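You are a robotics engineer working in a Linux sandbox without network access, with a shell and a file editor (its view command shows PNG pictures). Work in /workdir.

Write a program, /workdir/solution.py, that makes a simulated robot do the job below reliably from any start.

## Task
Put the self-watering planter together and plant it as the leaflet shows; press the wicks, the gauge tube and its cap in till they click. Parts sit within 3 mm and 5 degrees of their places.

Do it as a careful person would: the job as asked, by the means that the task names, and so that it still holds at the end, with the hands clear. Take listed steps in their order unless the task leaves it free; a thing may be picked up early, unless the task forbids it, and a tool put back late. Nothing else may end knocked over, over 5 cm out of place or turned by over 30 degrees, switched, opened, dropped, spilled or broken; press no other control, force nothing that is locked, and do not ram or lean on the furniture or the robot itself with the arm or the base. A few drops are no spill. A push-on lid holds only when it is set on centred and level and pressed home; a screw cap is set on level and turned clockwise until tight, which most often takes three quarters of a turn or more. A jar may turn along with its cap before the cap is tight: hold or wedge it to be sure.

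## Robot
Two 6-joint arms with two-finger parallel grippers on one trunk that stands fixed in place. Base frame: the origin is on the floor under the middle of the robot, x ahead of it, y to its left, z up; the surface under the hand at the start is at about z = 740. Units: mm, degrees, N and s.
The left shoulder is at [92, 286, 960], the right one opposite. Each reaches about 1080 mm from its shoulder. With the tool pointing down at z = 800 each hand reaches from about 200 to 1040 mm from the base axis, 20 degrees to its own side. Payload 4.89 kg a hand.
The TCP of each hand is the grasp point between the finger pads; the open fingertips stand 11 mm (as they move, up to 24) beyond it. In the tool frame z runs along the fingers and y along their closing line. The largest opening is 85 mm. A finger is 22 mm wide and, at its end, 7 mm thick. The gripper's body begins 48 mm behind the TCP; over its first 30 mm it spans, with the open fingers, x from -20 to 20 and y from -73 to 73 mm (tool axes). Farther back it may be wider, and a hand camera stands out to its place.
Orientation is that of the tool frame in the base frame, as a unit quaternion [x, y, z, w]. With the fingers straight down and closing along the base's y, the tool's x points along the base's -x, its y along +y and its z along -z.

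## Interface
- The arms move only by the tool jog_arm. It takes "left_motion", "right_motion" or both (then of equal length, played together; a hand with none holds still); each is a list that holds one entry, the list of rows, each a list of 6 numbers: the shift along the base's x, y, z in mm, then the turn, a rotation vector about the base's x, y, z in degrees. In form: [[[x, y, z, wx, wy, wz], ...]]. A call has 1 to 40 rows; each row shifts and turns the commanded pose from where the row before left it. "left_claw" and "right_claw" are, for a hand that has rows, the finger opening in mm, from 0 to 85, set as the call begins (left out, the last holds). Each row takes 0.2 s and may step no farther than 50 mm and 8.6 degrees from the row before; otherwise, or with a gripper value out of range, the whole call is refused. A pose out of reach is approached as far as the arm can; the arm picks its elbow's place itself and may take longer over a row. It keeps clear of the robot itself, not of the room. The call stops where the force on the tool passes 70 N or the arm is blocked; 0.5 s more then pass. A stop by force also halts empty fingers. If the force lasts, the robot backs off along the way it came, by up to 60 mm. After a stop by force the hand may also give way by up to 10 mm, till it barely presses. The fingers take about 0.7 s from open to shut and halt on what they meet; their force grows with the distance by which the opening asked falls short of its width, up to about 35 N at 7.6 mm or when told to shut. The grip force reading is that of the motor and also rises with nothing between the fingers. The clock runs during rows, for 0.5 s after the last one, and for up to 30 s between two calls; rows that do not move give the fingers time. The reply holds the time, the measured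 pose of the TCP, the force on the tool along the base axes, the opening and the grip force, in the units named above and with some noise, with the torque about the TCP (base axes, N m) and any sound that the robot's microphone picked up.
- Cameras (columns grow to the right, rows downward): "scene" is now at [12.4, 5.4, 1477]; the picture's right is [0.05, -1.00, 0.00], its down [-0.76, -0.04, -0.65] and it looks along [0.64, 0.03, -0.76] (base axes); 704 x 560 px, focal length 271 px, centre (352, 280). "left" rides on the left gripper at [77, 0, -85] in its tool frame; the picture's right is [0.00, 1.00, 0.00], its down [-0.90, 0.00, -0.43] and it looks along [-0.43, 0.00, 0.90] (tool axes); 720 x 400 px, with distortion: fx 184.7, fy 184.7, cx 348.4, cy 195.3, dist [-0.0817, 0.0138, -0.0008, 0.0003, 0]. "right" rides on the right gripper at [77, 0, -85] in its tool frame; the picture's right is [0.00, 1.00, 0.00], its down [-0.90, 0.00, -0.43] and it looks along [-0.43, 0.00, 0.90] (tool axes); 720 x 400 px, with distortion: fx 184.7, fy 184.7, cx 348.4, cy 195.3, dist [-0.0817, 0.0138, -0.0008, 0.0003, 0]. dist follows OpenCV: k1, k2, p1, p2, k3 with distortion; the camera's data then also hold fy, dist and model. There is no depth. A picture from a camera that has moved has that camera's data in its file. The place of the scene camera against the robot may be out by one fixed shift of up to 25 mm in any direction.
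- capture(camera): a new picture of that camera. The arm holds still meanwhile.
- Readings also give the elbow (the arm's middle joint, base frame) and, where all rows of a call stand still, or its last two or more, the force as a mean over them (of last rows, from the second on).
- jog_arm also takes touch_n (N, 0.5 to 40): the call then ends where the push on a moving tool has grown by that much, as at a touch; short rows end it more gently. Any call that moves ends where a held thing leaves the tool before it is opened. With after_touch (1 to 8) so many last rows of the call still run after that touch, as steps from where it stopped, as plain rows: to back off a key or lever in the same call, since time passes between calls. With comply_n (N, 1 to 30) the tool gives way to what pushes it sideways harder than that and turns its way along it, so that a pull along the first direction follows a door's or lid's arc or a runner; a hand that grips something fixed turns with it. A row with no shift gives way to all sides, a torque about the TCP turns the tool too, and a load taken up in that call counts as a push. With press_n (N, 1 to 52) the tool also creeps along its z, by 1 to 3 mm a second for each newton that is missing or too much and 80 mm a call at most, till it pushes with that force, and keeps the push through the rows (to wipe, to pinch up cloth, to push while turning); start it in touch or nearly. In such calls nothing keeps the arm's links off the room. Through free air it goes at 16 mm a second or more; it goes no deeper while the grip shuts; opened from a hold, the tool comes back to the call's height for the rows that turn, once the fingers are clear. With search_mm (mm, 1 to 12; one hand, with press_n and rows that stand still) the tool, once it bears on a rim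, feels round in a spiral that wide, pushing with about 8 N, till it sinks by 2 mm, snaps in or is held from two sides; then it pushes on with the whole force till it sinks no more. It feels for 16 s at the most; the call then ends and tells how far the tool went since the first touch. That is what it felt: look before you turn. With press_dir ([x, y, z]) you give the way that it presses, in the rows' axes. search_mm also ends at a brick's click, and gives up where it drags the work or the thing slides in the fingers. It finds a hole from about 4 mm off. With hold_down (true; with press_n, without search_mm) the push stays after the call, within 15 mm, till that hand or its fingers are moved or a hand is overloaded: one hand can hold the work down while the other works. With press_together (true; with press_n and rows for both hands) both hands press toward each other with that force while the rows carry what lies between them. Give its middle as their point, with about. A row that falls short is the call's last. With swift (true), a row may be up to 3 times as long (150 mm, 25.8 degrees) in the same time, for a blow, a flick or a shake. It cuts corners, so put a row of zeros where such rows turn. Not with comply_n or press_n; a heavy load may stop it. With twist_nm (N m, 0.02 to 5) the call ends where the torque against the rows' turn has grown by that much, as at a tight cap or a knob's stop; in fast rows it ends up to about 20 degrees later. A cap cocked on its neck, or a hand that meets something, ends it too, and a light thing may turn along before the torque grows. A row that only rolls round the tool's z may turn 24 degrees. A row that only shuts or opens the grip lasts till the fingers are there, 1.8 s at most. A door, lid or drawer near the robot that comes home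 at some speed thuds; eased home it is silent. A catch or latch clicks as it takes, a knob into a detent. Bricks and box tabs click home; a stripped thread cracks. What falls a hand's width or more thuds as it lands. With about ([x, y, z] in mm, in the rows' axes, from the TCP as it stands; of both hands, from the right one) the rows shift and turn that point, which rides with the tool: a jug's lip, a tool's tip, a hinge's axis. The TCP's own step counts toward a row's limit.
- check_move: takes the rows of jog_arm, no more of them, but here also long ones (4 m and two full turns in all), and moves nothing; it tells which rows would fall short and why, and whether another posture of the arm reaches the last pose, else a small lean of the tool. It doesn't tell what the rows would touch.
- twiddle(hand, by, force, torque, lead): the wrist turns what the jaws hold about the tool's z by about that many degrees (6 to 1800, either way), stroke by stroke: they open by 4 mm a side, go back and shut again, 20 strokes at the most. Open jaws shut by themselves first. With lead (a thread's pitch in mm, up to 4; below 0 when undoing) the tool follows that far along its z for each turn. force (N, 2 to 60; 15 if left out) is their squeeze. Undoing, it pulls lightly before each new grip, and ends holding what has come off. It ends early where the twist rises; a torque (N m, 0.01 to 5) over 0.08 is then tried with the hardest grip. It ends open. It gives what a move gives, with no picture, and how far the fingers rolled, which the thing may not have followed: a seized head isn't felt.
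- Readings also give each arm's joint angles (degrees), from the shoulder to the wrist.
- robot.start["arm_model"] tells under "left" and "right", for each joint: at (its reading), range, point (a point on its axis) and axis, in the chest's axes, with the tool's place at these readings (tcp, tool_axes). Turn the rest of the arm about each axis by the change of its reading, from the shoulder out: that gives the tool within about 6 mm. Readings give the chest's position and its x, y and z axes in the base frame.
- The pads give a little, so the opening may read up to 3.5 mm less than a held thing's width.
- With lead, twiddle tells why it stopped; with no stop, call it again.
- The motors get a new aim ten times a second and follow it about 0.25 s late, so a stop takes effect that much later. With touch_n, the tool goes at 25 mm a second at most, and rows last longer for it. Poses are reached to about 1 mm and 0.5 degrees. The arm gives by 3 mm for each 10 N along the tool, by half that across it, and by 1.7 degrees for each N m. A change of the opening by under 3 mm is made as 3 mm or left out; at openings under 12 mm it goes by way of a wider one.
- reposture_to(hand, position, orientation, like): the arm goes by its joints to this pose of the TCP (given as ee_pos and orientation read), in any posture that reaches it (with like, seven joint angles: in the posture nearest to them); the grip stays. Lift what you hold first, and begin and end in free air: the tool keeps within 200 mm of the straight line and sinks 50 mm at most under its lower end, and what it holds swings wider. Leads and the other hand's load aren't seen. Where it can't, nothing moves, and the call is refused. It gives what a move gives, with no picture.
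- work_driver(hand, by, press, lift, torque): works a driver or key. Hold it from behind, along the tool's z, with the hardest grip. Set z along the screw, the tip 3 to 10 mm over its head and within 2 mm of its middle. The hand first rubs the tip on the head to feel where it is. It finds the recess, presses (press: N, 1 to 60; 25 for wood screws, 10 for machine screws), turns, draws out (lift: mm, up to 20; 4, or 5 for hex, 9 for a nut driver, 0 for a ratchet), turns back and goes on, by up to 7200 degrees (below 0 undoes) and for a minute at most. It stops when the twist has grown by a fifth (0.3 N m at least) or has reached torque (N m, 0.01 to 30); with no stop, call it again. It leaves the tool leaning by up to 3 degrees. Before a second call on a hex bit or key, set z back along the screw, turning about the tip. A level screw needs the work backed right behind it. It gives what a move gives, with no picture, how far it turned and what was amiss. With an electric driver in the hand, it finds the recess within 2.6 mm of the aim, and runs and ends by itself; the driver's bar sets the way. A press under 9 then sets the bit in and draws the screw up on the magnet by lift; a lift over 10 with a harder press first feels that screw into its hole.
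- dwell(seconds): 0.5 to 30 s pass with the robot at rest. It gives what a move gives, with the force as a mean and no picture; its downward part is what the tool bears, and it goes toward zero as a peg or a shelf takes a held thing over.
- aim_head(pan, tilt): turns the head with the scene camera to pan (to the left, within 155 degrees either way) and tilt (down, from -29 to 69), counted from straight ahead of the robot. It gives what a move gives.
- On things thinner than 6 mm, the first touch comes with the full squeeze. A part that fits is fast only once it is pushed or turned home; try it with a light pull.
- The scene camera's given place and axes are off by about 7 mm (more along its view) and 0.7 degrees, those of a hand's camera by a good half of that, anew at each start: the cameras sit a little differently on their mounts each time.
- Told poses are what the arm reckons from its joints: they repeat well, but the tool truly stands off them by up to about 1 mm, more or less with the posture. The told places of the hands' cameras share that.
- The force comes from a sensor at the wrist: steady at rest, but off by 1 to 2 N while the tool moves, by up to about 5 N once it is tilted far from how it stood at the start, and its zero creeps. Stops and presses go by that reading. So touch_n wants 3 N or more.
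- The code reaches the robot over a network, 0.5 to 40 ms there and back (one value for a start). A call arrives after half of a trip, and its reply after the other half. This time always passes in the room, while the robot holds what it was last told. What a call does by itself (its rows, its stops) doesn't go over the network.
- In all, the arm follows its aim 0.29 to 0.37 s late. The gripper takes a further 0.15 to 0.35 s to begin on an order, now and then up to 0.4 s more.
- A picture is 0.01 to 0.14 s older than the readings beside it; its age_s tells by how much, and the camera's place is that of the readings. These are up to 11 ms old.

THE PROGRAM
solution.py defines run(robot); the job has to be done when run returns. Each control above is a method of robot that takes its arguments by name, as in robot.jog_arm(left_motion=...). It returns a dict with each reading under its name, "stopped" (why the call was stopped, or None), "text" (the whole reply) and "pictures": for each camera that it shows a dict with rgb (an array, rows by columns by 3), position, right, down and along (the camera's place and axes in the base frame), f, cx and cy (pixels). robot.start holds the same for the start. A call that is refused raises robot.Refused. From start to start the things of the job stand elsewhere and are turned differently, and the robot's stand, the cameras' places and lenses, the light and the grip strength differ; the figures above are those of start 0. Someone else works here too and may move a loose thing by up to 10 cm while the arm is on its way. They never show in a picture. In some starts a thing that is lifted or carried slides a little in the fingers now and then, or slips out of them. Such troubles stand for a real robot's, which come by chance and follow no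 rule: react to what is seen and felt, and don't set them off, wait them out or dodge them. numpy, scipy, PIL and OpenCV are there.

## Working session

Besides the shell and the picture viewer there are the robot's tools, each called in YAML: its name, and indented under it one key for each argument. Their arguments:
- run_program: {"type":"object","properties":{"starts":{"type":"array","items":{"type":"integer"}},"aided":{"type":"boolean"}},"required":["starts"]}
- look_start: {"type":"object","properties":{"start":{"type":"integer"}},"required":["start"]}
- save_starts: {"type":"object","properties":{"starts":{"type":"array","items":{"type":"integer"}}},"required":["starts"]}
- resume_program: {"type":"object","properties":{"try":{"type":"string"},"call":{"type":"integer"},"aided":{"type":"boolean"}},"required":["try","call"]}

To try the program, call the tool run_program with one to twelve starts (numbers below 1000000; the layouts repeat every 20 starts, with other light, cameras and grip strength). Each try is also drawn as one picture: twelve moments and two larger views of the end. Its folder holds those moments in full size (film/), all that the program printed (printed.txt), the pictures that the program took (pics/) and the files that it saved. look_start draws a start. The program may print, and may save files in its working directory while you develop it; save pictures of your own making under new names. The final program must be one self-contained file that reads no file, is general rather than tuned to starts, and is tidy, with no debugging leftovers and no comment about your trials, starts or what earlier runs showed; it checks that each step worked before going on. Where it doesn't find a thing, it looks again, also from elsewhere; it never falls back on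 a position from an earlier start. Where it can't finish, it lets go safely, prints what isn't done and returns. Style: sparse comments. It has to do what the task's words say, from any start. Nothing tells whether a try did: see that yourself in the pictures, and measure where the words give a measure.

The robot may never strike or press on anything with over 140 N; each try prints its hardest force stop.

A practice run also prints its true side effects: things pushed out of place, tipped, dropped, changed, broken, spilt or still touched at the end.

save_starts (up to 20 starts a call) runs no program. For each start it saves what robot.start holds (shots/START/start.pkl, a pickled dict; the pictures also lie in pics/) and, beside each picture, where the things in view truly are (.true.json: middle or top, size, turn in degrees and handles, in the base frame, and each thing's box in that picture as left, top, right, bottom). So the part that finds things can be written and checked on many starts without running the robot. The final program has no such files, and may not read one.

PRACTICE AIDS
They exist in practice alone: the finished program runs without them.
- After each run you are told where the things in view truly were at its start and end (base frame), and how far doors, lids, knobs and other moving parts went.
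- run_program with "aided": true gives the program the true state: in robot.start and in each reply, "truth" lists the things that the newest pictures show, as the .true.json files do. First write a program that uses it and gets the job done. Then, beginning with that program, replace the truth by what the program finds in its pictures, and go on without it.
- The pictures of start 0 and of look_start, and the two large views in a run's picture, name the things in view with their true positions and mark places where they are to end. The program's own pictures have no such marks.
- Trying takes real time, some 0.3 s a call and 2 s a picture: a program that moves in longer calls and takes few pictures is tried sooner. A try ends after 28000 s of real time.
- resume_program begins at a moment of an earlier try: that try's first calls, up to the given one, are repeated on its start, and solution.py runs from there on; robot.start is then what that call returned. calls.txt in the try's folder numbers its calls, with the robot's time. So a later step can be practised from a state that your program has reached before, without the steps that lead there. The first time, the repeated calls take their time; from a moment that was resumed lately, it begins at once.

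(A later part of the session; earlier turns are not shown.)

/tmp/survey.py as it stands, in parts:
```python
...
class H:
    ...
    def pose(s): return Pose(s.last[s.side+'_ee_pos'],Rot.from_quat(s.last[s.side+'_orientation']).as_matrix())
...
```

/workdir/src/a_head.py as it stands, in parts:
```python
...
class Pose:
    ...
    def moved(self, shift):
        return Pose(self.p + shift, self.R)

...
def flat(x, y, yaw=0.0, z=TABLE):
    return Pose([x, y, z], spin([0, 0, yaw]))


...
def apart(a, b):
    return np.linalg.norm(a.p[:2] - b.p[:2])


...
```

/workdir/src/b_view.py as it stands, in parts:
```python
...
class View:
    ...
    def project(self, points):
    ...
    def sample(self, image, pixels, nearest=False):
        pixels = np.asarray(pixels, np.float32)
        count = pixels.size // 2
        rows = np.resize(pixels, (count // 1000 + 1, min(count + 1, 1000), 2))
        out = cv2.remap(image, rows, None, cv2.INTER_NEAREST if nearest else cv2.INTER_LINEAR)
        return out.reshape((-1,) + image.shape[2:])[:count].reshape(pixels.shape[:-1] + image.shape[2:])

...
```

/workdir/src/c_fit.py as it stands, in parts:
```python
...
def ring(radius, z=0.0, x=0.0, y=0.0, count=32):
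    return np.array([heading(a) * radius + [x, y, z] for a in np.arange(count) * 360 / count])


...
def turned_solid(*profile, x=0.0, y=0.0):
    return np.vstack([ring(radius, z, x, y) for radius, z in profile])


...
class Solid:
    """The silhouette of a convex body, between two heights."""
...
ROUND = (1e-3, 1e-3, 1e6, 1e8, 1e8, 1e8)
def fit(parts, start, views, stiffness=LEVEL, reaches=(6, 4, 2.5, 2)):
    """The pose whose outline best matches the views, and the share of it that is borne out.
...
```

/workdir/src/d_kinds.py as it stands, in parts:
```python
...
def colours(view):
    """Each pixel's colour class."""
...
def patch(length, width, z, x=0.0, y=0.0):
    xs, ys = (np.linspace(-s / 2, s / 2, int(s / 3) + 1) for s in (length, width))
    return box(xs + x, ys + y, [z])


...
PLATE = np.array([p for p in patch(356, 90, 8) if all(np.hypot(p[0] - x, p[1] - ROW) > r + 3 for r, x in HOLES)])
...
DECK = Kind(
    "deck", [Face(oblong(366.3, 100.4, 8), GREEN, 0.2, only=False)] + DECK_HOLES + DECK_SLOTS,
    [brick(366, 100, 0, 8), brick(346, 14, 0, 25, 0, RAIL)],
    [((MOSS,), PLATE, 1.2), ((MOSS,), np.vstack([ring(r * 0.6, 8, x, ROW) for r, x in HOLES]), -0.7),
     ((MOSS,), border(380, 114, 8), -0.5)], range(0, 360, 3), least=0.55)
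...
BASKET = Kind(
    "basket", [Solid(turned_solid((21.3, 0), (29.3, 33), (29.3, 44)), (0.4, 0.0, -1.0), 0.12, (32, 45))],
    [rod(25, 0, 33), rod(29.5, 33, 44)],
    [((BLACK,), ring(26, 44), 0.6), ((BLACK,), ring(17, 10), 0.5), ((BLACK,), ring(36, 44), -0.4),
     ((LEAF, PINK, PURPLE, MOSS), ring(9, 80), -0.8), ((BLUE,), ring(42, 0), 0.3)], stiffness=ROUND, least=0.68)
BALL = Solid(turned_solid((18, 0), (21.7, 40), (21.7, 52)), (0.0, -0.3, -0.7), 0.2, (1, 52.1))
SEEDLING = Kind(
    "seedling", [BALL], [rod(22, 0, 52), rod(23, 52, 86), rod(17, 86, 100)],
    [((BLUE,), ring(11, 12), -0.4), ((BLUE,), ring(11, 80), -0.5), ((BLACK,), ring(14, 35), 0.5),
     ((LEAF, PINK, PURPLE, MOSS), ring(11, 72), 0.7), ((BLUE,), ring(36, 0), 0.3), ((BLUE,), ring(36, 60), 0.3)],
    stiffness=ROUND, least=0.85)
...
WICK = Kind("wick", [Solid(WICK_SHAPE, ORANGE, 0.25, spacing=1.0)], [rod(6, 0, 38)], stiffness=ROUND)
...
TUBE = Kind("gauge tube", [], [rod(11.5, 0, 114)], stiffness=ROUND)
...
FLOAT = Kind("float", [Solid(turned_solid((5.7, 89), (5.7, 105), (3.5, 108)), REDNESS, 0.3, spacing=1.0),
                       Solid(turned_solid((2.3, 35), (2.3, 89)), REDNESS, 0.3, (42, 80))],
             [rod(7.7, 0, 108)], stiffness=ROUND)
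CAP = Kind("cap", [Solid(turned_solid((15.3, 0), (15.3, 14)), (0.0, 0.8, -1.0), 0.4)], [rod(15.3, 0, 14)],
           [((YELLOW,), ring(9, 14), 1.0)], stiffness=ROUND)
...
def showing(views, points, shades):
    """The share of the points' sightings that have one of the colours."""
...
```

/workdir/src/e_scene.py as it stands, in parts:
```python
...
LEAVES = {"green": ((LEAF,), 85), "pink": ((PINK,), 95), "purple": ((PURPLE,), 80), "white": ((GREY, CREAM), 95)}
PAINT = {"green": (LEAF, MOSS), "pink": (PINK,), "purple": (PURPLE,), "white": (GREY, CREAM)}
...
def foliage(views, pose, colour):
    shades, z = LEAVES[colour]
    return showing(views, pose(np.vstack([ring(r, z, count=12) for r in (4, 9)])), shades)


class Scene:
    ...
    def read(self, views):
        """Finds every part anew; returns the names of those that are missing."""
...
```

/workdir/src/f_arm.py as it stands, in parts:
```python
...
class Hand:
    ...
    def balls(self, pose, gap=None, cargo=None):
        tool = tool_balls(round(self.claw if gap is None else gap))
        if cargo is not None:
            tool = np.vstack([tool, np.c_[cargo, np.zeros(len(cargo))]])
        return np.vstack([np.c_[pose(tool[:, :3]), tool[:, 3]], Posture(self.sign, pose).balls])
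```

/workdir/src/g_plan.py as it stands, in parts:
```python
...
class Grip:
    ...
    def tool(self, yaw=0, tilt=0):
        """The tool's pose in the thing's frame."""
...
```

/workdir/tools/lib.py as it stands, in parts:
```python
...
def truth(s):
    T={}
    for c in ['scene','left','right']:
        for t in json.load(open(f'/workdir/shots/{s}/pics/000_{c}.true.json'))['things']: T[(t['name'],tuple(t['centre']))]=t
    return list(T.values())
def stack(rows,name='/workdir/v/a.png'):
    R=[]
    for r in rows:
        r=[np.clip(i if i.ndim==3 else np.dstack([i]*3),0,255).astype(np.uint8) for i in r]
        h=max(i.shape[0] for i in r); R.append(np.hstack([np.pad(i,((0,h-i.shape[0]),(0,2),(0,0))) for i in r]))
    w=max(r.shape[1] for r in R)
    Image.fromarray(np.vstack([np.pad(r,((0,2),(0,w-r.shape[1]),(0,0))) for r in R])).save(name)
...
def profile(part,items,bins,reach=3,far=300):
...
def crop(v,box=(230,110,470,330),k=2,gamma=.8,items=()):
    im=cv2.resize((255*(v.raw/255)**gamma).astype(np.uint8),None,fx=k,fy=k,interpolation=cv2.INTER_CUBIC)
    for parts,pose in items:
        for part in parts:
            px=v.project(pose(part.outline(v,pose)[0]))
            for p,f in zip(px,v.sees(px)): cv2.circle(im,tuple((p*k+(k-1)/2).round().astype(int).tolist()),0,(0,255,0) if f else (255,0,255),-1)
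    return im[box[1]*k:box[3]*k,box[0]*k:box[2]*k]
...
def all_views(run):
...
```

```bash
cd /workdir; cat tools/dbg.py tools/build.py tools/odd.py tools/sub.py; cat tools/lib.py; ls; ls runs* | head -50
```

```text
import pickle,base64
LOG=open('log.txt','w'); CALLS=[0]; VIEWS=[]
def fmt(x):
    if isinstance(x,(float,np.floating)): return f'{x:.2f}'
    if isinstance(x,np.ndarray): return '['+' '.join(f'{v:.1f}' for v in x)+']'
    if isinstance(x,tuple): return ' '.join(map(fmt,x))
    return str(x)
def note(*a): LOG.write(f'{CALLS[0]} '+' '.join(map(fmt,a))+'\n'); LOG.flush()
def trace_call(h,last,reply,o):
    t=reply['text']; extra=[l for l in t.split('\n') if any(w in l.lower() for w in ('sound','heard','click','snap','thud','short','slip','left the'))]
    if reply['stopped'] or extra: note('   !',reply['stopped'],*extra)
    note('~',h.side[0],h.pose.p,'err',h.pose.p-last.p,turn_between(last,h.pose),'F',h.force,'gap',h.gap,'t',reply['time_s'])
def trace_view(h,p,pose):
    VIEWS.append(dict(n=p.get('n'),side=h.side,pose=(pose.p,pose.R),mount=(h.mount.p,h.mount.R),white=h.white,gap=h.gap,hold=h.load and (str(h.load),h.hold.p,h.hold.R),things=dump_things(JOB[0])))
    VIEWS[-1]['truth']=p.get('truth'); compare(h,p.get('truth'),pose)
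    note('~ view',p.get('n')); pickle.dump(VIEWS,open('views.pkl','wb'))
JOB=[None]
def kind_names():
    names={id(v):k for k,v in globals().items() if isinstance(v,Kind)}; names.update({id(v):f'LABELS["{k}"]' for k,v in LABELS.items()}); return names
def dump_things(job):
    T=job.scene.things; n=kind_names()
    return [(n[id(t.kind)],t.pose.p,t.pose.R,t.colour,T.index(t.on) if t.on else None) for t in T]
def checkpoint(job,name):
    note('==',name)
    pickle.dump(dict(name=name,call=CALLS[0],low=job.scene.low,high=job.scene.high,things=dump_things(job),hands=[(h.mount.p,h.mount.R,h.white,h.pose.p,h.pose.R,h.claw) for h in job.hands]),open(f'state_{name.replace(" ","_")}.pkl','wb'))
def resume(job,steps):
    JOB[0]=job; robot=job.hands[0].robot
    class Count:
        start=robot.start
        def __getattr__(s,n):
            def f(**k):
                r=getattr(robot,n)(**k); CALLS[0]+=1
                if n=='capture':
                    for p in r['pictures'].values(): p['n']=CALLS[0]; p['truth']=r.get('truth')
                return r
            return f
    for h in job.hands: h.robot=Count()
    names=[s[0] for s in steps]; first=0
    if STATE:
        st=pickle.loads(base64.b64decode(STATE)); first=names.index(st['name']); CALLS[0]=st['call']; S=job.scene; S.low,S.high=st['low'],st['high']
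        for k,p,R,c,o in st['things']: S.add(eval(k),Pose(p,R),c)
        for t,q in zip(S.things,st['things']): t.on=None if q[4] is None else S.things[q[4]]
        for h,(mp,mR,w,p,R,c) in zip(job.hands,st['hands']): h.mount,h.white,h.pose,h.claw=Pose(mp,mR),w,Pose(p,R),c
    return steps[first:names.index(UNTIL)+1 if UNTIL else None]

FLAGGED={}
def compare(h,T,pose):
    if not T: return
    if isinstance(T,dict): T=T['things']
    for t in JOB[0].scene.things:
        key=t.kind.name.split()[-1]
        C=[q for q in T if q['name'].endswith(key) and q['name'].startswith(t.colour)]
        if not C: continue
        P=pose*h.hold if t is h.load else t.pose
        mid=P([0,0,6 if t.kind is LYING_WICK else C[0]['size'][2]/2])
        q=min(C,key=lambda q:np.linalg.norm(q['centre']-mid)); e=q['centre']-mid
        if t.colour and t.kind is SEEDLING: e=e-flat(0,0,q['yaw'],0)({'green':(0,0,0),'pink':(1,-1,0),'purple':(0,1.4,0),'white':(.7,-.7,0)}[t.colour])
        d=np.linalg.norm(e)
        if key in('wick','basket') and d>30 and not(key=='basket' and len(C)==4): continue
        if t is h.load: note('   T held' if d>2 or abs(q['tilt']-P.tilt)>2 and t.kind is not LYING_WICK else '~ T held',t,e,'tilt',q['tilt'],'yaw',wrap(q['yaw']-P.yaw))
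        elif not any(t is k.load for k in JOB[0].hands) and (d>3.5 or q['tilt'] not in (0,1,2,90)) and np.linalg.norm(e-FLAGGED.get(id(t),99))>2.5:
            FLAGGED[id(t)]=e; note('   T off',t,mid,e,'tilt',q['tilt'])
"""build.py final | build.py [until=NAME] [from=RUN/NAME]"""
import sys,glob,base64,pickle,re
src=''.join(open(f).read() for f in sorted(glob.glob('/workdir/src/*.py')))
a=dict(x.split('=') for x in sys.argv[1:] if '=' in x)
if 'final' in sys.argv: src=''.join(l for l in src.splitlines(True) if '#DBG' not in l)
else:
    state=''
    if 'from' in a:
        r,n=a['from'].split('/'); b=open(glob.glob(f'/workdir/runs/{r}*/state_{n}.pkl')[0],'rb').read(); state=base64.b64encode(b).decode(); print('call',pickle.loads(b)['call'])
    src+=f'\nSTATE={state!r}\nUNTIL={a.get("until","").replace("_"," ")!r}\n'+open('/workdir/tools/dbg.py').read()
open('/workdir/solution.py','w').write(src); compile(src,'s','exec')
"""odd.py RUNPREFIX.. : only the unusual lines of the logs"""
import sys,glob,re
for pre in sys.argv[1:]:
  for d in sorted(glob.glob(f'/workdir/runs/{pre}*')):
    out=[]; step=''; shown=''; lowers=0; takes=0; forces=[]
    for l in open(d+'/log.txt'):
        n,_,l=l.strip().partition(' '); l=re.sub(r' +',' ',l).strip(); w=l.split(); odd=False
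        if l.startswith('~'): continue
        if l.startswith('=='): step=l[3:]; lowers=takes=0; continue
        if l.startswith('!'): odd='as was asked' not in l and l!='! None heard: snap' or 'heard' in l and 'snap' not in l
        elif l.startswith('see'): q=float(w[w.index('q')+1]); b=[float(x) for x in re.search(r'\[(.*?)\]',l)[1].split()]; odd=q<.25 or max(map(abs,b))>2.5
        elif l.startswith('held'): q=float(w[w.index('q')+1]); b=[float(x) for x in re.search(r'\[(.*?)\]',l)[1].split()]; odd=q>.5 and max(map(abs,b))>1.6
        elif l.startswith('lower'): lowers+=1; odd=lowers in(2,3,5,9)
        elif l.startswith('take'): takes+=1; odd=takes>1 or float(w[w.index('score')+1])<1
        elif l.startswith('bring'): odd=float(w[w.index('score')+1])<1
        elif l.startswith('press'): odd=w[1]!='True'; forces.append(w[-1][:-1].split('.')[0])
        elif l.startswith('taper'): odd=abs(float(w[1]))<.7
        elif l.startswith('meet'): odd=float(w[1])<.5
        elif w[0] in('gap','over'): odd=False
        else: odd=True
        if odd:
            l=re.sub(r'-0\.0\b','0',l); l=re.sub(r'\.0\b','',l).replace('np.float64','').replace('; the commanded pose is now the measured one','').replace('(the readings are from after the stop)','')
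            out.append((f'[{step}] ' if step!=shown else '')+n+' '+l[:150]); shown=step
    print('#',d.split('/')[-1],'calls',n,'snap',' '.join(forces),open(d+'/printed.txt').read()[:160].strip())
    for l in out[:int(__import__('os').environ.get('N',25))]: print('  ',l)
def sub(f,*pairs):
    s=open('/workdir/src/'+f).read()
    for a,b in zip(pairs[::2],pairs[1::2]):
        assert a in s,a
        s=s.replace(a,b)
    open('/workdir/src/'+f,'w').write(s)
def swap(f,start,end,new):
    s=open('/workdir/src/'+f).read(); a=s.index(start); b=s.index(end,a+1) if end else len(s)
    open('/workdir/src/'+f,'w').write(s[:a]+new+s[b:])
import glob,pickle,json,sys,time
from PIL import Image
import os
for f in sorted(glob.glob('/workdir/src/*.py')): exec(compile(open(f).read(),f,'exec'))
if os.path.exists('/workdir/v/a.png'): os.remove('/workdir/v/a.png')
np.set_printoptions(suppress=True,linewidth=170,precision=2)
def survey(s):
    d=f'/workdir/runs/{"007" if s<10 else "008"}_start{s}'
    log=pickle.load(open(d+'/log.pkl','rb')); fs=[f for f in sorted(glob.glob(d+'/pics/*.png')) if '/000_' not in f]
    out=[]
    for (k,p,pos,q,j),f in zip(log,fs):
        p['rgb']=np.array(Image.open(f).convert('RGB')); out.append((k,p,Pose(pos,Rot.from_quat(q).as_matrix())))
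    return out
def truth(s):
    T={}
    for c in ['scene','left','right']:
        for t in json.load(open(f'/workdir/shots/{s}/pics/000_{c}.true.json'))['things']: T[(t['name'],tuple(t['centre']))]=t
    return list(T.values())
def stack(rows,name='/workdir/v/a.png'):
    R=[]
    for r in rows:
        r=[np.clip(i if i.ndim==3 else np.dstack([i]*3),0,255).astype(np.uint8) for i in r]
        h=max(i.shape[0] for i in r); R.append(np.hstack([np.pad(i,((0,h-i.shape[0]),(0,2),(0,0))) for i in r]))
    w=max(r.shape[1] for r in R)
    Image.fromarray(np.vstack([np.pad(r,((0,2),(0,w-r.shape[1]),(0,0))) for r in R])).save(name)
def tool_of(p,T,mode=0):
    u,_,vt=np.linalg.svd(np.array([p['right'],p['down'],p['along']]).T); R=u@vt@LENS.R.T
    return Pose(T.p,R) if mode==0 else Pose(p['position']-R@LENS.p,R) if mode==1 else T
def mount(x): return LENS*Pose(x[:3],spin(x[3:]))
def white_of(P):
    a=np.vstack([p['rgb'][:220:4,::4].reshape(-1,3) for p in P]).astype(float); return np.median(a[(a[:,2]>1.25*a[:,0])&(a[:,2]>60)],0)
def obs(part,pose,view,reach):
    points,along=part.outline(view,pose); world=pose(points); px=view.project(world)
    keep=view.sees(px)&(np.linalg.norm(view.plain(world),axis=1)<2.0)
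    if keep.sum()<1: return None
    points,along,world,px=points[keep],along[keep],world[keep],px[keep]
    slope=np.stack([view.project(world+0.1*a)-px for a in np.eye(3)],2)*10
    t=unit(np.einsum('nij,nj->ni',slope,along@pose.R.T)); n=np.c_[-t[:,1],t[:,0]]
    o,w=view.edges(view.layer(part.mix),px,n,reach,part.contrast)
    return dict(o=o,w=w,g=np.einsum('nij,ni->nj',slope,n),world=world,pts=points,along=along,n=n,px=px)
def draw(v,items,k=3,pad=25,gamma=.8,size=None):
    im=cv2.resize((255*(v.raw/255)**gamma).astype(np.uint8),None,fx=k,fy=k,interpolation=cv2.INTER_CUBIC); A=[]
    for parts,pose in items:
        for part in parts:
            px=v.project(pose(part.outline(v,pose)[0])); A.append(px)
            for p in px: cv2.circle(im,tuple((p*k+(k-1)/2).round().astype(int).tolist()),0,(255,0,0),-1)
    A=np.vstack(A); lo=A.min(0)-pad; hi=A.max(0)+pad
    if size: c=(lo+hi)/2; lo=c-np.array(size)/2; hi=c+np.array(size)/2
    lo=(np.maximum(lo,0)*k).astype(int); hi=(np.maximum(hi,1)*k).astype(int)
    return im[lo[1]:hi[1],lo[0]:hi[0]]
def tpose(s,name):
    t=[t for t in truth(s) if name in t['name']]
    return [flat(*q['centre'][:2],q['yaw']) for q in t]
def views(s):
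    X=pickle.load(open('/workdir/v/gripX.pkl','rb')); S=survey(s); W={h:table_colour([p for k,p,T in S if k==h]) for h in ('left','right')}; V=[]
    for k,p,T in S:
        v=View(p,T*mount(X[2*s+(k=='right')]),85,W[k]); v.hide_gripper(T); V.append(v)
    return V
def dims(G,items,reach=3,far=400):
    """G: name->parts; items: (pose,views). Prints outward x,y, dx,dy,dz per group."""
    names=list(G); H=np.eye(5*len(G))*.3; b=np.zeros(5*len(G)); cnt=np.zeros(len(G))
    for pose,V in items:
        for v in V:
            for i,n in enumerate(names):
                for part in G[n]:
                    o=obs(part,pose,v,reach)
                    if o is None: continue
                    gl=o['g']@pose.R; out=np.cross(o['along'],UP); J=np.c_[gl[:,:2]*out[:,:2],gl]
                    w=o['w']*(np.linalg.norm(o['world']-v.lens.p,axis=1)<far)/(1+(o['o']/1.5)**2); s=slice(5*i,5*i+5)
                    H[s,s]+=(J.T*w)@J; b[s]+=(J.T*w)@o['o']; cnt[i]+=w.sum()
    for n,d,c in zip(names,np.linalg.solve(H,b).reshape(-1,5),cnt): print(n,d,round(c))
def profile(part,items,bins,reach=3,far=300):
    A=[]
    for pose,V in items:
        for v in V:
            o=obs(part,pose,v,reach)
            if o is None: continue
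            k=(np.linalg.norm(o['world']-v.lens.p,axis=1)<far)&(o['w']>.5)
            A.append(np.c_[o['pts'][:,2],o['o']/np.linalg.norm(o['g'],axis=1),(unit(o['g'])@pose.R)[:,2]][k])
    A=np.vstack(A)
    for lo,hi in zip(bins,bins[1:]):
        m=(A[:,0]>=lo)&(A[:,0]<hi); s=f'z {lo}..{hi}:'
        for a,b in ((-1,-.6),(-.6,-.25),(-.25,.25),(.25,.6),(.6,1)):
            k=m&(A[:,2]>=a)&(A[:,2]<b); s+=f' {np.median(A[k,1]):6.2f}({k.sum():4d})' if k.sum()>3 else ' '*13
        print(s)
def close(ns,run='004_start9'):
    X=pickle.load(open('/workdir/v/gripX.pkl','rb')); S=survey(9); V=[]
    for n in ns:
        f=glob.glob(f'/workdir/runs/{run}/pics/{n:03d}_*.png')[0]; h='left' if 'left' in f else 'right'
        p=json.load(open(f[:-4]+'.json')); p['rgb']=np.array(Image.open(f).convert('RGB'))
        T=tool_of(p,None,1); T=Pose(T.p-T.R@([-.3,.45,1.7] if h=='left' else [-.2,.8,-.4]),T.R)
        v=View(p,T*mount(X[18+(h=='right')]),85,table_colour([q for k,q,_ in S if k==h])); v.hide_gripper(T); V.append(v)
    return V
def scene(s):
    S=Scene(); S.low,S.high,T=pickle.load(open(f'/workdir/v/scene{s}.pkl','rb'))
    for k,p,R,c in T: S.add(eval(k),Pose(p,R),c)
    return S
def note(*a): pass
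class FakeRobot:
    start=pickle.load(open('/workdir/shots/0/start.pkl','rb'))
def job(s):
    J=Job(FakeRobot); S=scene(s); J.scene.things=S.things; J.scene.low,J.scene.high=S.low,S.high
    for h in J.hands: h.pose=h.home
    return J
def rview(run,n):
    d=sorted(glob.glob(f'/workdir/runs/{run}*'))[-1]; A=pickle.load(open(d+'/views.pkl','rb')); i=[v['n'] for v in A].index(n); r=A[i]
    f=sorted(glob.glob(d+'/pics/*.png'),key=lambda f:int(os.path.basename(f).split('_')[0]))[i-len(A)]; p=json.load(open(f[:-4]+'.json')); p['rgb']=np.array(Image.open(f).convert('RGB'))
    T=Pose(*r['pose']); v=View(p,T*Pose(*r['mount']),max(r['gap']-.4,0),r['white']); v.hide_gripper(T); v.tool=T
    v.held=r['hold'] and T*Pose(*r['hold'][1:]); v.things=[Thing(eval(k),Pose(p,R),c) for k,p,R,c,o in r['things']]
    return v
def crop(v,box=(230,110,470,330),k=2,gamma=.8,items=()):
    im=cv2.resize((255*(v.raw/255)**gamma).astype(np.uint8),None,fx=k,fy=k,interpolation=cv2.INTER_CUBIC)
    for parts,pose in items:
        for part in parts:
            px=v.project(pose(part.outline(v,pose)[0]))
            for p,f in zip(px,v.sees(px)): cv2.circle(im,tuple((p*k+(k-1)/2).round().astype(int).tolist()),0,(0,255,0) if f else (255,0,255),-1)
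    return im[box[1]*k:box[3]*k,box[0]*k:box[2]*k]
def load_state(run,name):
    st=pickle.load(open(glob.glob(f'/workdir/runs/{run}*/state_{name}.pkl')[0],'rb')); J=Job(FakeRobot); S=J.scene; S.low,S.high=st['low'],st['high']
    for k,p,R,c,o in st['things']: S.add(eval(k),Pose(p,R),c)
    for t,q in zip(S.things,st['things']): t.on=None if q[4] is None else S.things[q[4]]
    for h,(mp,mR,w,p,R,c) in zip(J.hands,st['hands']): h.mount,h.white,h.pose,h.claw=Pose(mp,mR),w,Pose(p,R),c
    return J
def all_views(run):
    d=sorted(glob.glob(f'/workdir/runs/{run}*'))[-1]; A=pickle.load(open(d+'/views.pkl','rb')); F=sorted(glob.glob(d+'/pics/*.png'),key=lambda f:int(os.path.basename(f).split('_')[0]))[-len(A):]
    for r,f in zip(A,F):
        if not r['things']: continue
        p=json.load(open(f[:-4]+'.json')); p['rgb']=np.array(Image.open(f).convert('RGB'))
        T=Pose(*r['pose']); v=View(p,T*Pose(*r['mount']),max(r['gap']-.4,0),r['white']); v.hide_gripper(T); v.tool=T; v.n=r['n']; v.truth=r.get('truth')
        v.held=r['hold'] and T*Pose(*r['hold'][1:]); v.name=r['hold'] and r['hold'][0]; v.things=[Thing(eval(k),Pose(p,R),c) for k,p,R,c,o in r['things']]
        for t,q in zip(v.things,r['things']): t.on=None if q[4] is None else v.things[q[4]]
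        yield v
pics
runs
shots
solution.py
src
start0
tools
v
002_start1
003_start9
004_start9
005_start3
005_start9
006_start9
007_start0
007_start1
007_start2
007_start3
007_start4
007_start5
007_start6
007_start7
007_start8
007_start9
008_start10
008_start11
008_start12
008_start13
008_start14
008_start15
008_start16
008_start17
008_start18
008_start19
009_start13
010_start13
011_start13
012_start13
013_start13
014_start0
014_start1
014_start2
014_start3
015_start0
016_start4
016_start5
016_start6
016_start7
016_start8
016_start9
```

```bash
cd /workdir; export OMP_NUM_THREADS=1 OPENBLAS_NUM_THREADS=1; cat > /tmp/ball.py <<'E'
exec(open('tools/lib.py').read())
OFF={'green':(0,0,0),'pink':(1,-1,0),'purple':(0,1.4,0),'white':(.7,-.7,0)}
items=[]
for run in ('014_start0','016_start4','016_start6','016_start7','016_start9'):
    for v in all_views(run):
        if v.held or not v.truth: continue
        T=v.truth['things'] if isinstance(v.truth,dict) else v.truth
        for t in v.things:
            if t.kind is SEEDLING and t.on is None and np.linalg.norm(v.tool.p[:2]-t.pose.p[:2])<45 and v.tool.p[2]<900:
                q=[q for q in T if q['name'].startswith(t.colour) and q['name'].endswith('seedling')]
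                if not q: continue
                q=q[0]; c=np.array(q['centre'])-flat(0,0,q['yaw'],0)(OFF[t.colour])
                v.layers={}
                items.append((flat(c[0],c[1]),v,t.pose,t.colour))
pickle.dump([(p.p,v.raw,v.white,v.lens.p,v.lens.R,v.focal,v.centre,v.dist,v.free,v.tool.p,v.tool.R,s.p,c) for p,v,s,c in items],open('/tmp/balls.pkl','wb'))
print(len(items))
for prof in (((18,0),(21.7,40),(21.7,52)),):
    B=Solid(turned_solid(*prof),(0,-.3,-.7),.2,(-1,53))
    profile(B,[(p,[v]) for p,v,_,_ in items],[-1,.5,8,16,24,32,39,41,46,51,53])
def test(B,name):
    E=[]
    for p,v,s,c in items:
        f,q=fit([B],p.moved([1,-1,0]),[v],np.maximum(ROUND,[3,3,0,0,0,0]))
        E.append(np.r_[((f.p-p.p)@v.tool.R)[:2],q])
    E=np.array(E); print(name,'mean',E.mean(0),'sd',E.std(0),'max',abs(E).max(0),'minq',E[:,2].min())
test(BALL,'old')
for r0 in (17.5,17.8,18):
  for r1 in (21.4,21.7):
    for span in ((-1,51),(-1,41),(1,51)):
        test(Solid(turned_solid((r0,0),(r1,40),(r1,52)),(0,-.3,-.7),.2,span),(r0,r1,span))
E
python /tmp/ball.py
```

```text
40
z -1..0.5:               -0.14(  58)  -0.31( 340)                          
z 0.5..8:                            -0.38( 275)                          
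z 8..16:                            -0.45( 279)                          
z 16..24:                            -0.43( 294)                          
z 24..32:                            -0.20( 299)                          
z 32..39:                            -0.20( 228)                          
z 39..41:                            -0.11( 255)                          
z 41..46:                            -0.08( 194)                          
z 46..51:                            -0.12( 134)                          
z 51..53:                            -0.18( 437)   0.59( 247)             
old mean [-0.71 -0.34  0.59] sd [0.35 0.26 0.13] max [1.34 0.98 0.81] minq 0.3156429537727187
(17.5, 21.4, (-1, 51)) mean [-0.24 -0.38  0.81] sd [0.34 0.27 0.12] max [0.84 1.09 0.97] minq 0.5683737677424702
(17.5, 21.4, (-1, 41)) mean [-0.27 -0.48  0.83] sd [0.33 0.26 0.1 ] max [0.85 1.2  1.  ] minq 0.5841839031169289
(17.5, 21.4, (1, 51)) mean [-0.43 -0.41  0.8 ] sd [0.39 0.27 0.14] max [1.05 1.09 0.98] minq 0.5122011442269597
(17.5, 21.7, (-1, 51)) mean [-0.42 -0.4   0.82] sd [0.35 0.28 0.12] max [0.95 1.14 0.99] minq 0.5374039337038994
(17.5, 21.7, (-1, 41)) mean [-0.44 -0.47  0.82] sd [0.34 0.28 0.11] max [1.12 1.16 1.  ] minq 0.5857004609344334
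(17.5, 21.7, (1, 51)) mean [-0.59 -0.41  0.81] sd [0.39 0.27 0.13] max [1.26 1.12 0.98] minq 0.5157839401528753
(17.8, 21.4, (-1, 51)) mean [-0.36 -0.37  0.81] sd [0.32 0.27 0.11] max [1.04 1.05 0.99] minq 0.5508360313390618
(17.8, 21.4, (-1, 41)) mean [-0.4  -0.46  0.83] sd [0.31 0.26 0.1 ] max [1.03 1.12 0.97] minq 0.5590319510614663
(17.8, 21.4, (1, 51)) mean [-0.5  -0.38  0.79] sd [0.36 0.26 0.13] max [1.11 1.02 0.95] minq 0.5265422675625554
(17.8, 21.7, (-1, 51)) mean [-0.51 -0.38  0.82] sd [0.32 0.28 0.11] max [1.09 1.08 0.99] minq 0.5885950275766316
(17.8, 21.7, (-1, 41)) mean [-0.53 -0.45  0.83] sd [0.32 0.28 0.1 ] max [1.17 1.08 1.  ] minq 0.6089505145947138
(17.8, 21.7, (1, 51)) mean [-0.66 -0.38  0.82] sd [0.36 0.27 0.13] max [1.23 1.06 1.  ] minq 0.5549536581550326
(18, 21.4, (-1, 51)) mean [-0.48 -0.37  0.8 ] sd [0.32 0.27 0.12] max [1.13 1.02 0.97] minq 0.5432458404284805
(18, 21.4, (-1, 41)) mean [-0.51 -0.46  0.83] sd [0.3  0.26 0.1 ] max [1.08 1.12 0.98] minq 0.5733375996351242
(18, 21.4, (1, 51)) mean [-0.56 -0.38  0.79] sd [0.34 0.25 0.13] max [1.12 1.   1.  ] minq 0.5192374334604081
(18, 21.7, (-1, 51)) mean [-0.6  -0.36  0.82] sd [0.32 0.28 0.11] max [1.23 1.05 0.99] minq 0.5657712740462217
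(18, 21.7, (-1, 41)) mean [-0.61 -0.43  0.83] sd [0.32 0.27 0.11] max [1.22 1.08 1.  ] minq 0.5487378074934608
(18, 21.7, (1, 51)) mean [-0.72 -0.36  0.81] sd [0.35 0.26 0.13] max [1.32 1.04 1.  ] minq 0.5267800299514984
```

```bash
cd /workdir; export OMP_NUM_THREADS=1 OPENBLAS_NUM_THREADS=1; tail -22 runs/016_start8/log.txt | cut -c1-170; cat > /tmp/ver.py <<'E'
exec(open('tools/lib.py').read())
# the look after each release: fit of the thing just placed
for run in ('014_start0','016_start4','016_start6','016_start7','016_start9'):
    last=None; out=[]
    for v in all_views(run):
        if v.held: last=v.name; P=v.held; continue
        if last:
            t=min((t for t in v.things if str(t)==last),key=lambda t:np.linalg.norm(t.pose.p-P.p)); last=None
            if t.on is None: continue
            p,q=fit(t.kind.edges,t.pose,[v],np.maximum(t.kind.stiffness,[1,1,0,0,0,1e3]),(4,2.5,2)) if t.kind.edges else (t.pose,0)
            out.append(f'{t.kind.name[:2]}{q:.2f}/{apart(p,t.pose):.1f}'+(f'/{foliage([v],t.pose,t.colour):.2f}' if t.kind is SEEDLING else ''))
    print(' '.join(out))
E
python /tmp/ver.py
```

```text
177 ~ r [714.7 11.5 791.1] err [0.1 0.0 -6.7] [-0.0 0.0 0.0] F [-0.2 -0.0 2.9] gap 12.00 t 346.40
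178 ~ r [714.5 11.5 790.8] err [-0.2 0.0 -0.3] [0.0 0.0 0.0] F [0.0 0.2 0.8] gap 20.70 t 348.30
179 ~ r [714.6 11.6 805.7] err [0.1 0.1 -0.1] [-0.0 0.0 0.0] F [0.0 0.2 -0.3] gap 20.70 t 349.80
180 ~ r [714.6 11.9 860.5] err [0.0 0.3 -0.2] [-0.0 0.0 0.0] F [0.0 0.1 0.1] gap 20.70 t 351.80
181 ~ view 181
181 == wick 4
181 take wick [1012.4 263.8 740.0] left score 5.18 yaw [-29.9 -11.3 0.0] -69.33
182 ~ r [339.9 -329.4 1090.5] err [-0.1 0.6 0.5] [0.2 -0.1 0.3] F [0.0 0.7 -0.2] gap 20.70 t 355.20
183 ~ l [1007.6 278.0 852.2] err [0.7 -0.2 1.0] [0.3 -0.3 -0.2] F [-0.3 -0.0 0.2] gap 48.30 t 359.80
184 ~ view 184
184   see wick q 0.76 by [-1.0 -0.8 0.0] 1.00
185 ~ l [1005.3 278.4 791.0] err [-0.4 1.0 -0.0] [-0.1 0.2 -0.1] F [-0.9 0.1 0.2] gap 48.30 t 362.20
186 ~ view 186
186   see wick q 0.63 by [-0.5 0.2 -0.0] 0.82
187 ~ l [1005.6 277.2 766.2] err [0.6 -0.3 -0.0] [-0.1 -0.2 0.0] F [-1.2 -0.3 0.3] gap 48.30 t 364.70
188 ~ l [1005.6 277.2 766.4] err [0.0 0.0 0.2] [0.0 0.0 0.0] F [-1.3 -0.2 0.6] gap 38.10 t 367.20
188   gap 38.10 force [-1.3 -0.2 0.6] off [-0.5 0.4 0.1]
189 ~ l [1005.8 277.1 785.9] err [0.2 -0.1 -0.5] [-0.0 -0.0 -0.0] F [-0.9 0.4 -0.5] gap 38.10 t 368.80
190 ~ l [1005.7 277.1 851.6] err [-0.1 0.0 0.7] [-0.0 -0.0 -0.0] F [-1.1 -0.0 -0.3] gap 38.10 t 370.90
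191    ! stopped in row 21 (left hand): the held thing left the tool; the commanded pose is now the measured one heard: thud stopped in row 21 (left hand): the held thing
191 ~ l [535.2 422.3 863.4] err [-1.2 0.8 12.0] [-0.1 -0.1 0.3] F [-1.1 -1.0 -0.6] gap 0.00 t 375.80
191 == end
wi0.46/0.5 wi0.64/0.7 wi0.63/0.9 wi0.74/0.8 de0.69/0.3 ga0.00/0.0 fl0.27/0.9 ca0.47/0.1 ba0.15/0.6 ba0.26/0.6 ba0.13/0.2 ba0.04/0.3 se0.12/0.9/1.00 se0.20/1.2/0.96 se0.14/1.0/1.00 se0.36/4.0/0.71 la0.27/0.6 la0.91/0.2 la0.62/0.2 la0.86/0.3
wi0.65/1.1 wi0.60/0.8 wi0.67/1.2 wi0.70/0.6 de0.32/0.4 ga0.00/0.0 fl0.39/0.5 ca0.35/0.4 ba0.14/0.4 ba0.14/0.5 ba0.07/0.3 ba0.16/0.6 se0.26/1.9/0.92 se0.30/2.6/0.96 se0.14/1.1/1.00 se0.16/2.1/0.38 la0.38/0.6 la0.97/0.3 la0.86/0.2 la1.00/0.1
wi0.54/1.0 wi0.65/0.9 wi0.74/0.3 wi0.62/0.7 de0.58/0.9 ga0.00/0.0 fl0.36/0.7 ca0.40/0.2 ba0.10/0.3 ba0.12/0.5 ba0.14/0.4 ba0.17/0.1 se0.17/1.7/0.96 se0.09/2.3/1.00 se0.05/0.5/1.00 se0.23/3.2/0.38 la0.22/0.2 la0.88/0.3 la0.42/0.7 la0.84/0.5
wi0.52/1.5 wi0.76/1.1 wi0.70/1.0 wi0.68/1.2 de0.69/0.9 ga0.00/0.0 fl0.41/0.5 ca0.47/0.5 ba0.10/0.6 ba0.01/0.7 ba0.02/0.2 ba0.04/1.3 se0.23/2.8/0.96 se0.17/2.7/0.96 se0.32/3.2/1.00 se0.13/1.4/0.59 la0.23/0.6 la0.79/0.5 la0.61/0.4 la0.95/0.6
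wi0.38/1.5 wi0.69/1.0 wi0.67/1.4 wi0.74/1.6 de0.60/0.1 ga0.00/0.0 fl0.38/0.7 ca0.41/0.5 ba0.10/0.6 ba0.08/0.2 ba0.02/0.1 ba0.01/1.2 se0.36/2.6/0.85 se0.28/3.3/1.00 se0.28/3.1/1.00 se0.15/1.0/0.59 la0.27/0.0 la0.81/0.6 la0.74/0.3 la0.98/0.7
```

```bash
cd /workdir; export OMP_NUM_THREADS=1 OPENBLAS_NUM_THREADS=1; cat > /tmp/ver.py <<'E'
exec(open('tools/lib.py').read())
def badge(t):
    k=t.kind
    if k is WICK: return (CLAY,WOOD),ring(2,36,count=8)
    if k is DECK: return (MOSS,),PLATE
    if k is FLOAT: return (RED,PINK,CLAY),ring(3,106,count=8)
    if k is CAP: return (YELLOW,),ring(9,14)
    if k is BASKET: return (BLACK,),ring(27,44)
    if k is SEEDLING: return LEAVES[t.colour][0],ring(6,LEAVES[t.colour][1])
    if k is TUBE: return (BLUE,),ring(11,99)
    return PAINT[t.colour],patch(44,0,39)
for run in ('014_start0','016_start4','016_start6','016_start7','016_start9'):
    last=None; out=[]; prev=None
    for v in all_views(run):
        if v.held: last=v.name; P=v.held; continue
        if last:
            t=min((t for t in v.things if str(t)==last),key=lambda t:np.linalg.norm(t.pose.p-P.p)); last=None
            if t.on is None: continue
            s,p=badge(t)
            out.append(f'{t.kind.name[:2]}{showing([v],t.pose(p),s):.2f}'+(f'/{showing([prev],t.pose(p),s):.2f}' if prev else ''))
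            prev=v
    print(' '.join(out))
E
python /tmp/ver.py
```

```text
wi1.00 wi1.00/0.00 wi1.00/0.00 wi1.00/0.00 de0.97/0.00 ga0.00/0.23 fl0.13/0.00 ca1.00/0.00 ba0.82/0.28 ba1.00/0.10 ba1.00/0.24 ba1.00/0.00 se0.93/0.00 se1.00/0.00 se1.00/0.00 se0.52/0.00 la1.00/0.00 la1.00/0.00 la1.00/0.00 la1.00/0.00
wi1.00 wi1.00/0.00 wi1.00/0.00 wi1.00/0.00 de0.89/0.00 ga0.00/0.00 fl1.00/0.00 ca1.00/0.00 ba0.86/0.00 ba0.86/0.00 ba1.00/0.00 ba0.66/0.04 se1.00/0.00 se1.00/0.00 se1.00/0.00 se0.37/0.15 la1.00/0.00 la1.00/0.00 la1.00/0.00 la1.00/0.00
wi1.00 wi1.00/0.00 wi1.00/0.00 wi1.00/0.00 de0.99/0.00 ga0.00/0.00 fl1.00/0.00 ca1.00/0.00 ba1.00/0.00 ba1.00/0.12 ba1.00/0.00 ba1.00/0.04 se0.94/0.00 se1.00/0.00 se1.00/0.00 se0.38/0.27 la1.00/0.00 la1.00/0.00 la1.00/0.00 la1.00/0.07
wi1.00 wi1.00/0.00 wi1.00/0.00 wi1.00/0.00 de0.99/0.00 ga0.00/0.34 fl1.00/0.00 ca1.00/0.00 ba0.89/0.22 ba1.00/0.09 ba1.00/0.00 ba1.00/0.10 se1.00/0.00 se1.00/0.00 se1.00/0.00 se0.69/0.29 la1.00/0.00 la0.88/0.00 la1.00/0.00 la1.00/0.00
wi1.00 wi1.00/0.00 wi1.00/0.00 wi1.00/0.00 de0.98/0.00 ga0.00/0.21 fl1.00/0.00 ca1.00/0.00 ba0.85/0.27 ba1.00/0.09 ba1.00/0.10 ba1.00/0.15 se1.00/0.00 se0.93/0.00 se1.00/0.00 se0.44/0.00 la1.00/0.00 la1.00/0.00 la1.00/0.00 la1.00/0.00
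```

```bash
cd /workdir; export OMP_NUM_THREADS=1 OPENBLAS_NUM_THREADS=1; cat > /tmp/ver.py <<'E'
exec(open('tools/lib.py').read())
ims=[];ims2=[]
for run in ('014_start0','016_start4','016_start6','016_start7','016_start9'):
    last=None; out=[]; prev=None; n=0
    for v in all_views(run):
        if v.held:
            last=v.name; P=v.held
            if 'tube' in last:
                n+=1
                if n==1: ims2.append(crop(v,(290,120,410,300),2))
            continue
        if last:
            t=min((t for t in v.things if str(t)==last),key=lambda t:np.linalg.norm(t.pose.p-P.p)); last=None
            if t.kind is FLOAT:
                px=v.project(t.pose(ring(3,106,count=8))); out.append(v.sample(colours(v),px,True)); c=px.mean(0).astype(int)
                im=crop(v,(c[0]-30,c[1]-25,c[0]+30,c[1]+35),4)
                for p in px: cv2.circle(im,tuple(((p-c+[30,25])*4+1.5).astype(int).tolist()),1,(0,255,0),-1)
                ims.append(im)
            if t.kind is SEEDLING:
                s=LEAVES[t.colour][0]+(LEAF,); p=t.pose(ring(8,85)); out.append(f'{showing([v],p,s):.2f}/{showing([prev],p,s):.2f}')
            prev=v
    print(*out)
stack([ims,ims2])
E
python /tmp/ver.py
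```

```text
[3 3 3 3 7 5 3 3] 0.97/0.00 0.70/0.00 1.00/0.00 0.50/0.00
[7 7 7 7 7 7 7 7] 0.88/0.00 0.62/0.00 0.97/0.00 0.35/0.23
[7 7 7 7 7 7 7 7] 0.94/0.00 0.97/0.00 1.00/0.00 0.25/0.26
[7 7 7 7 7 7 7 7] 1.00/0.00 0.87/0.00 0.94/0.00 0.43/0.06
[7 7 7 7 7 7 7 7] 0.91/0.00 0.87/0.00 1.00/0.00 0.71/0.00
```

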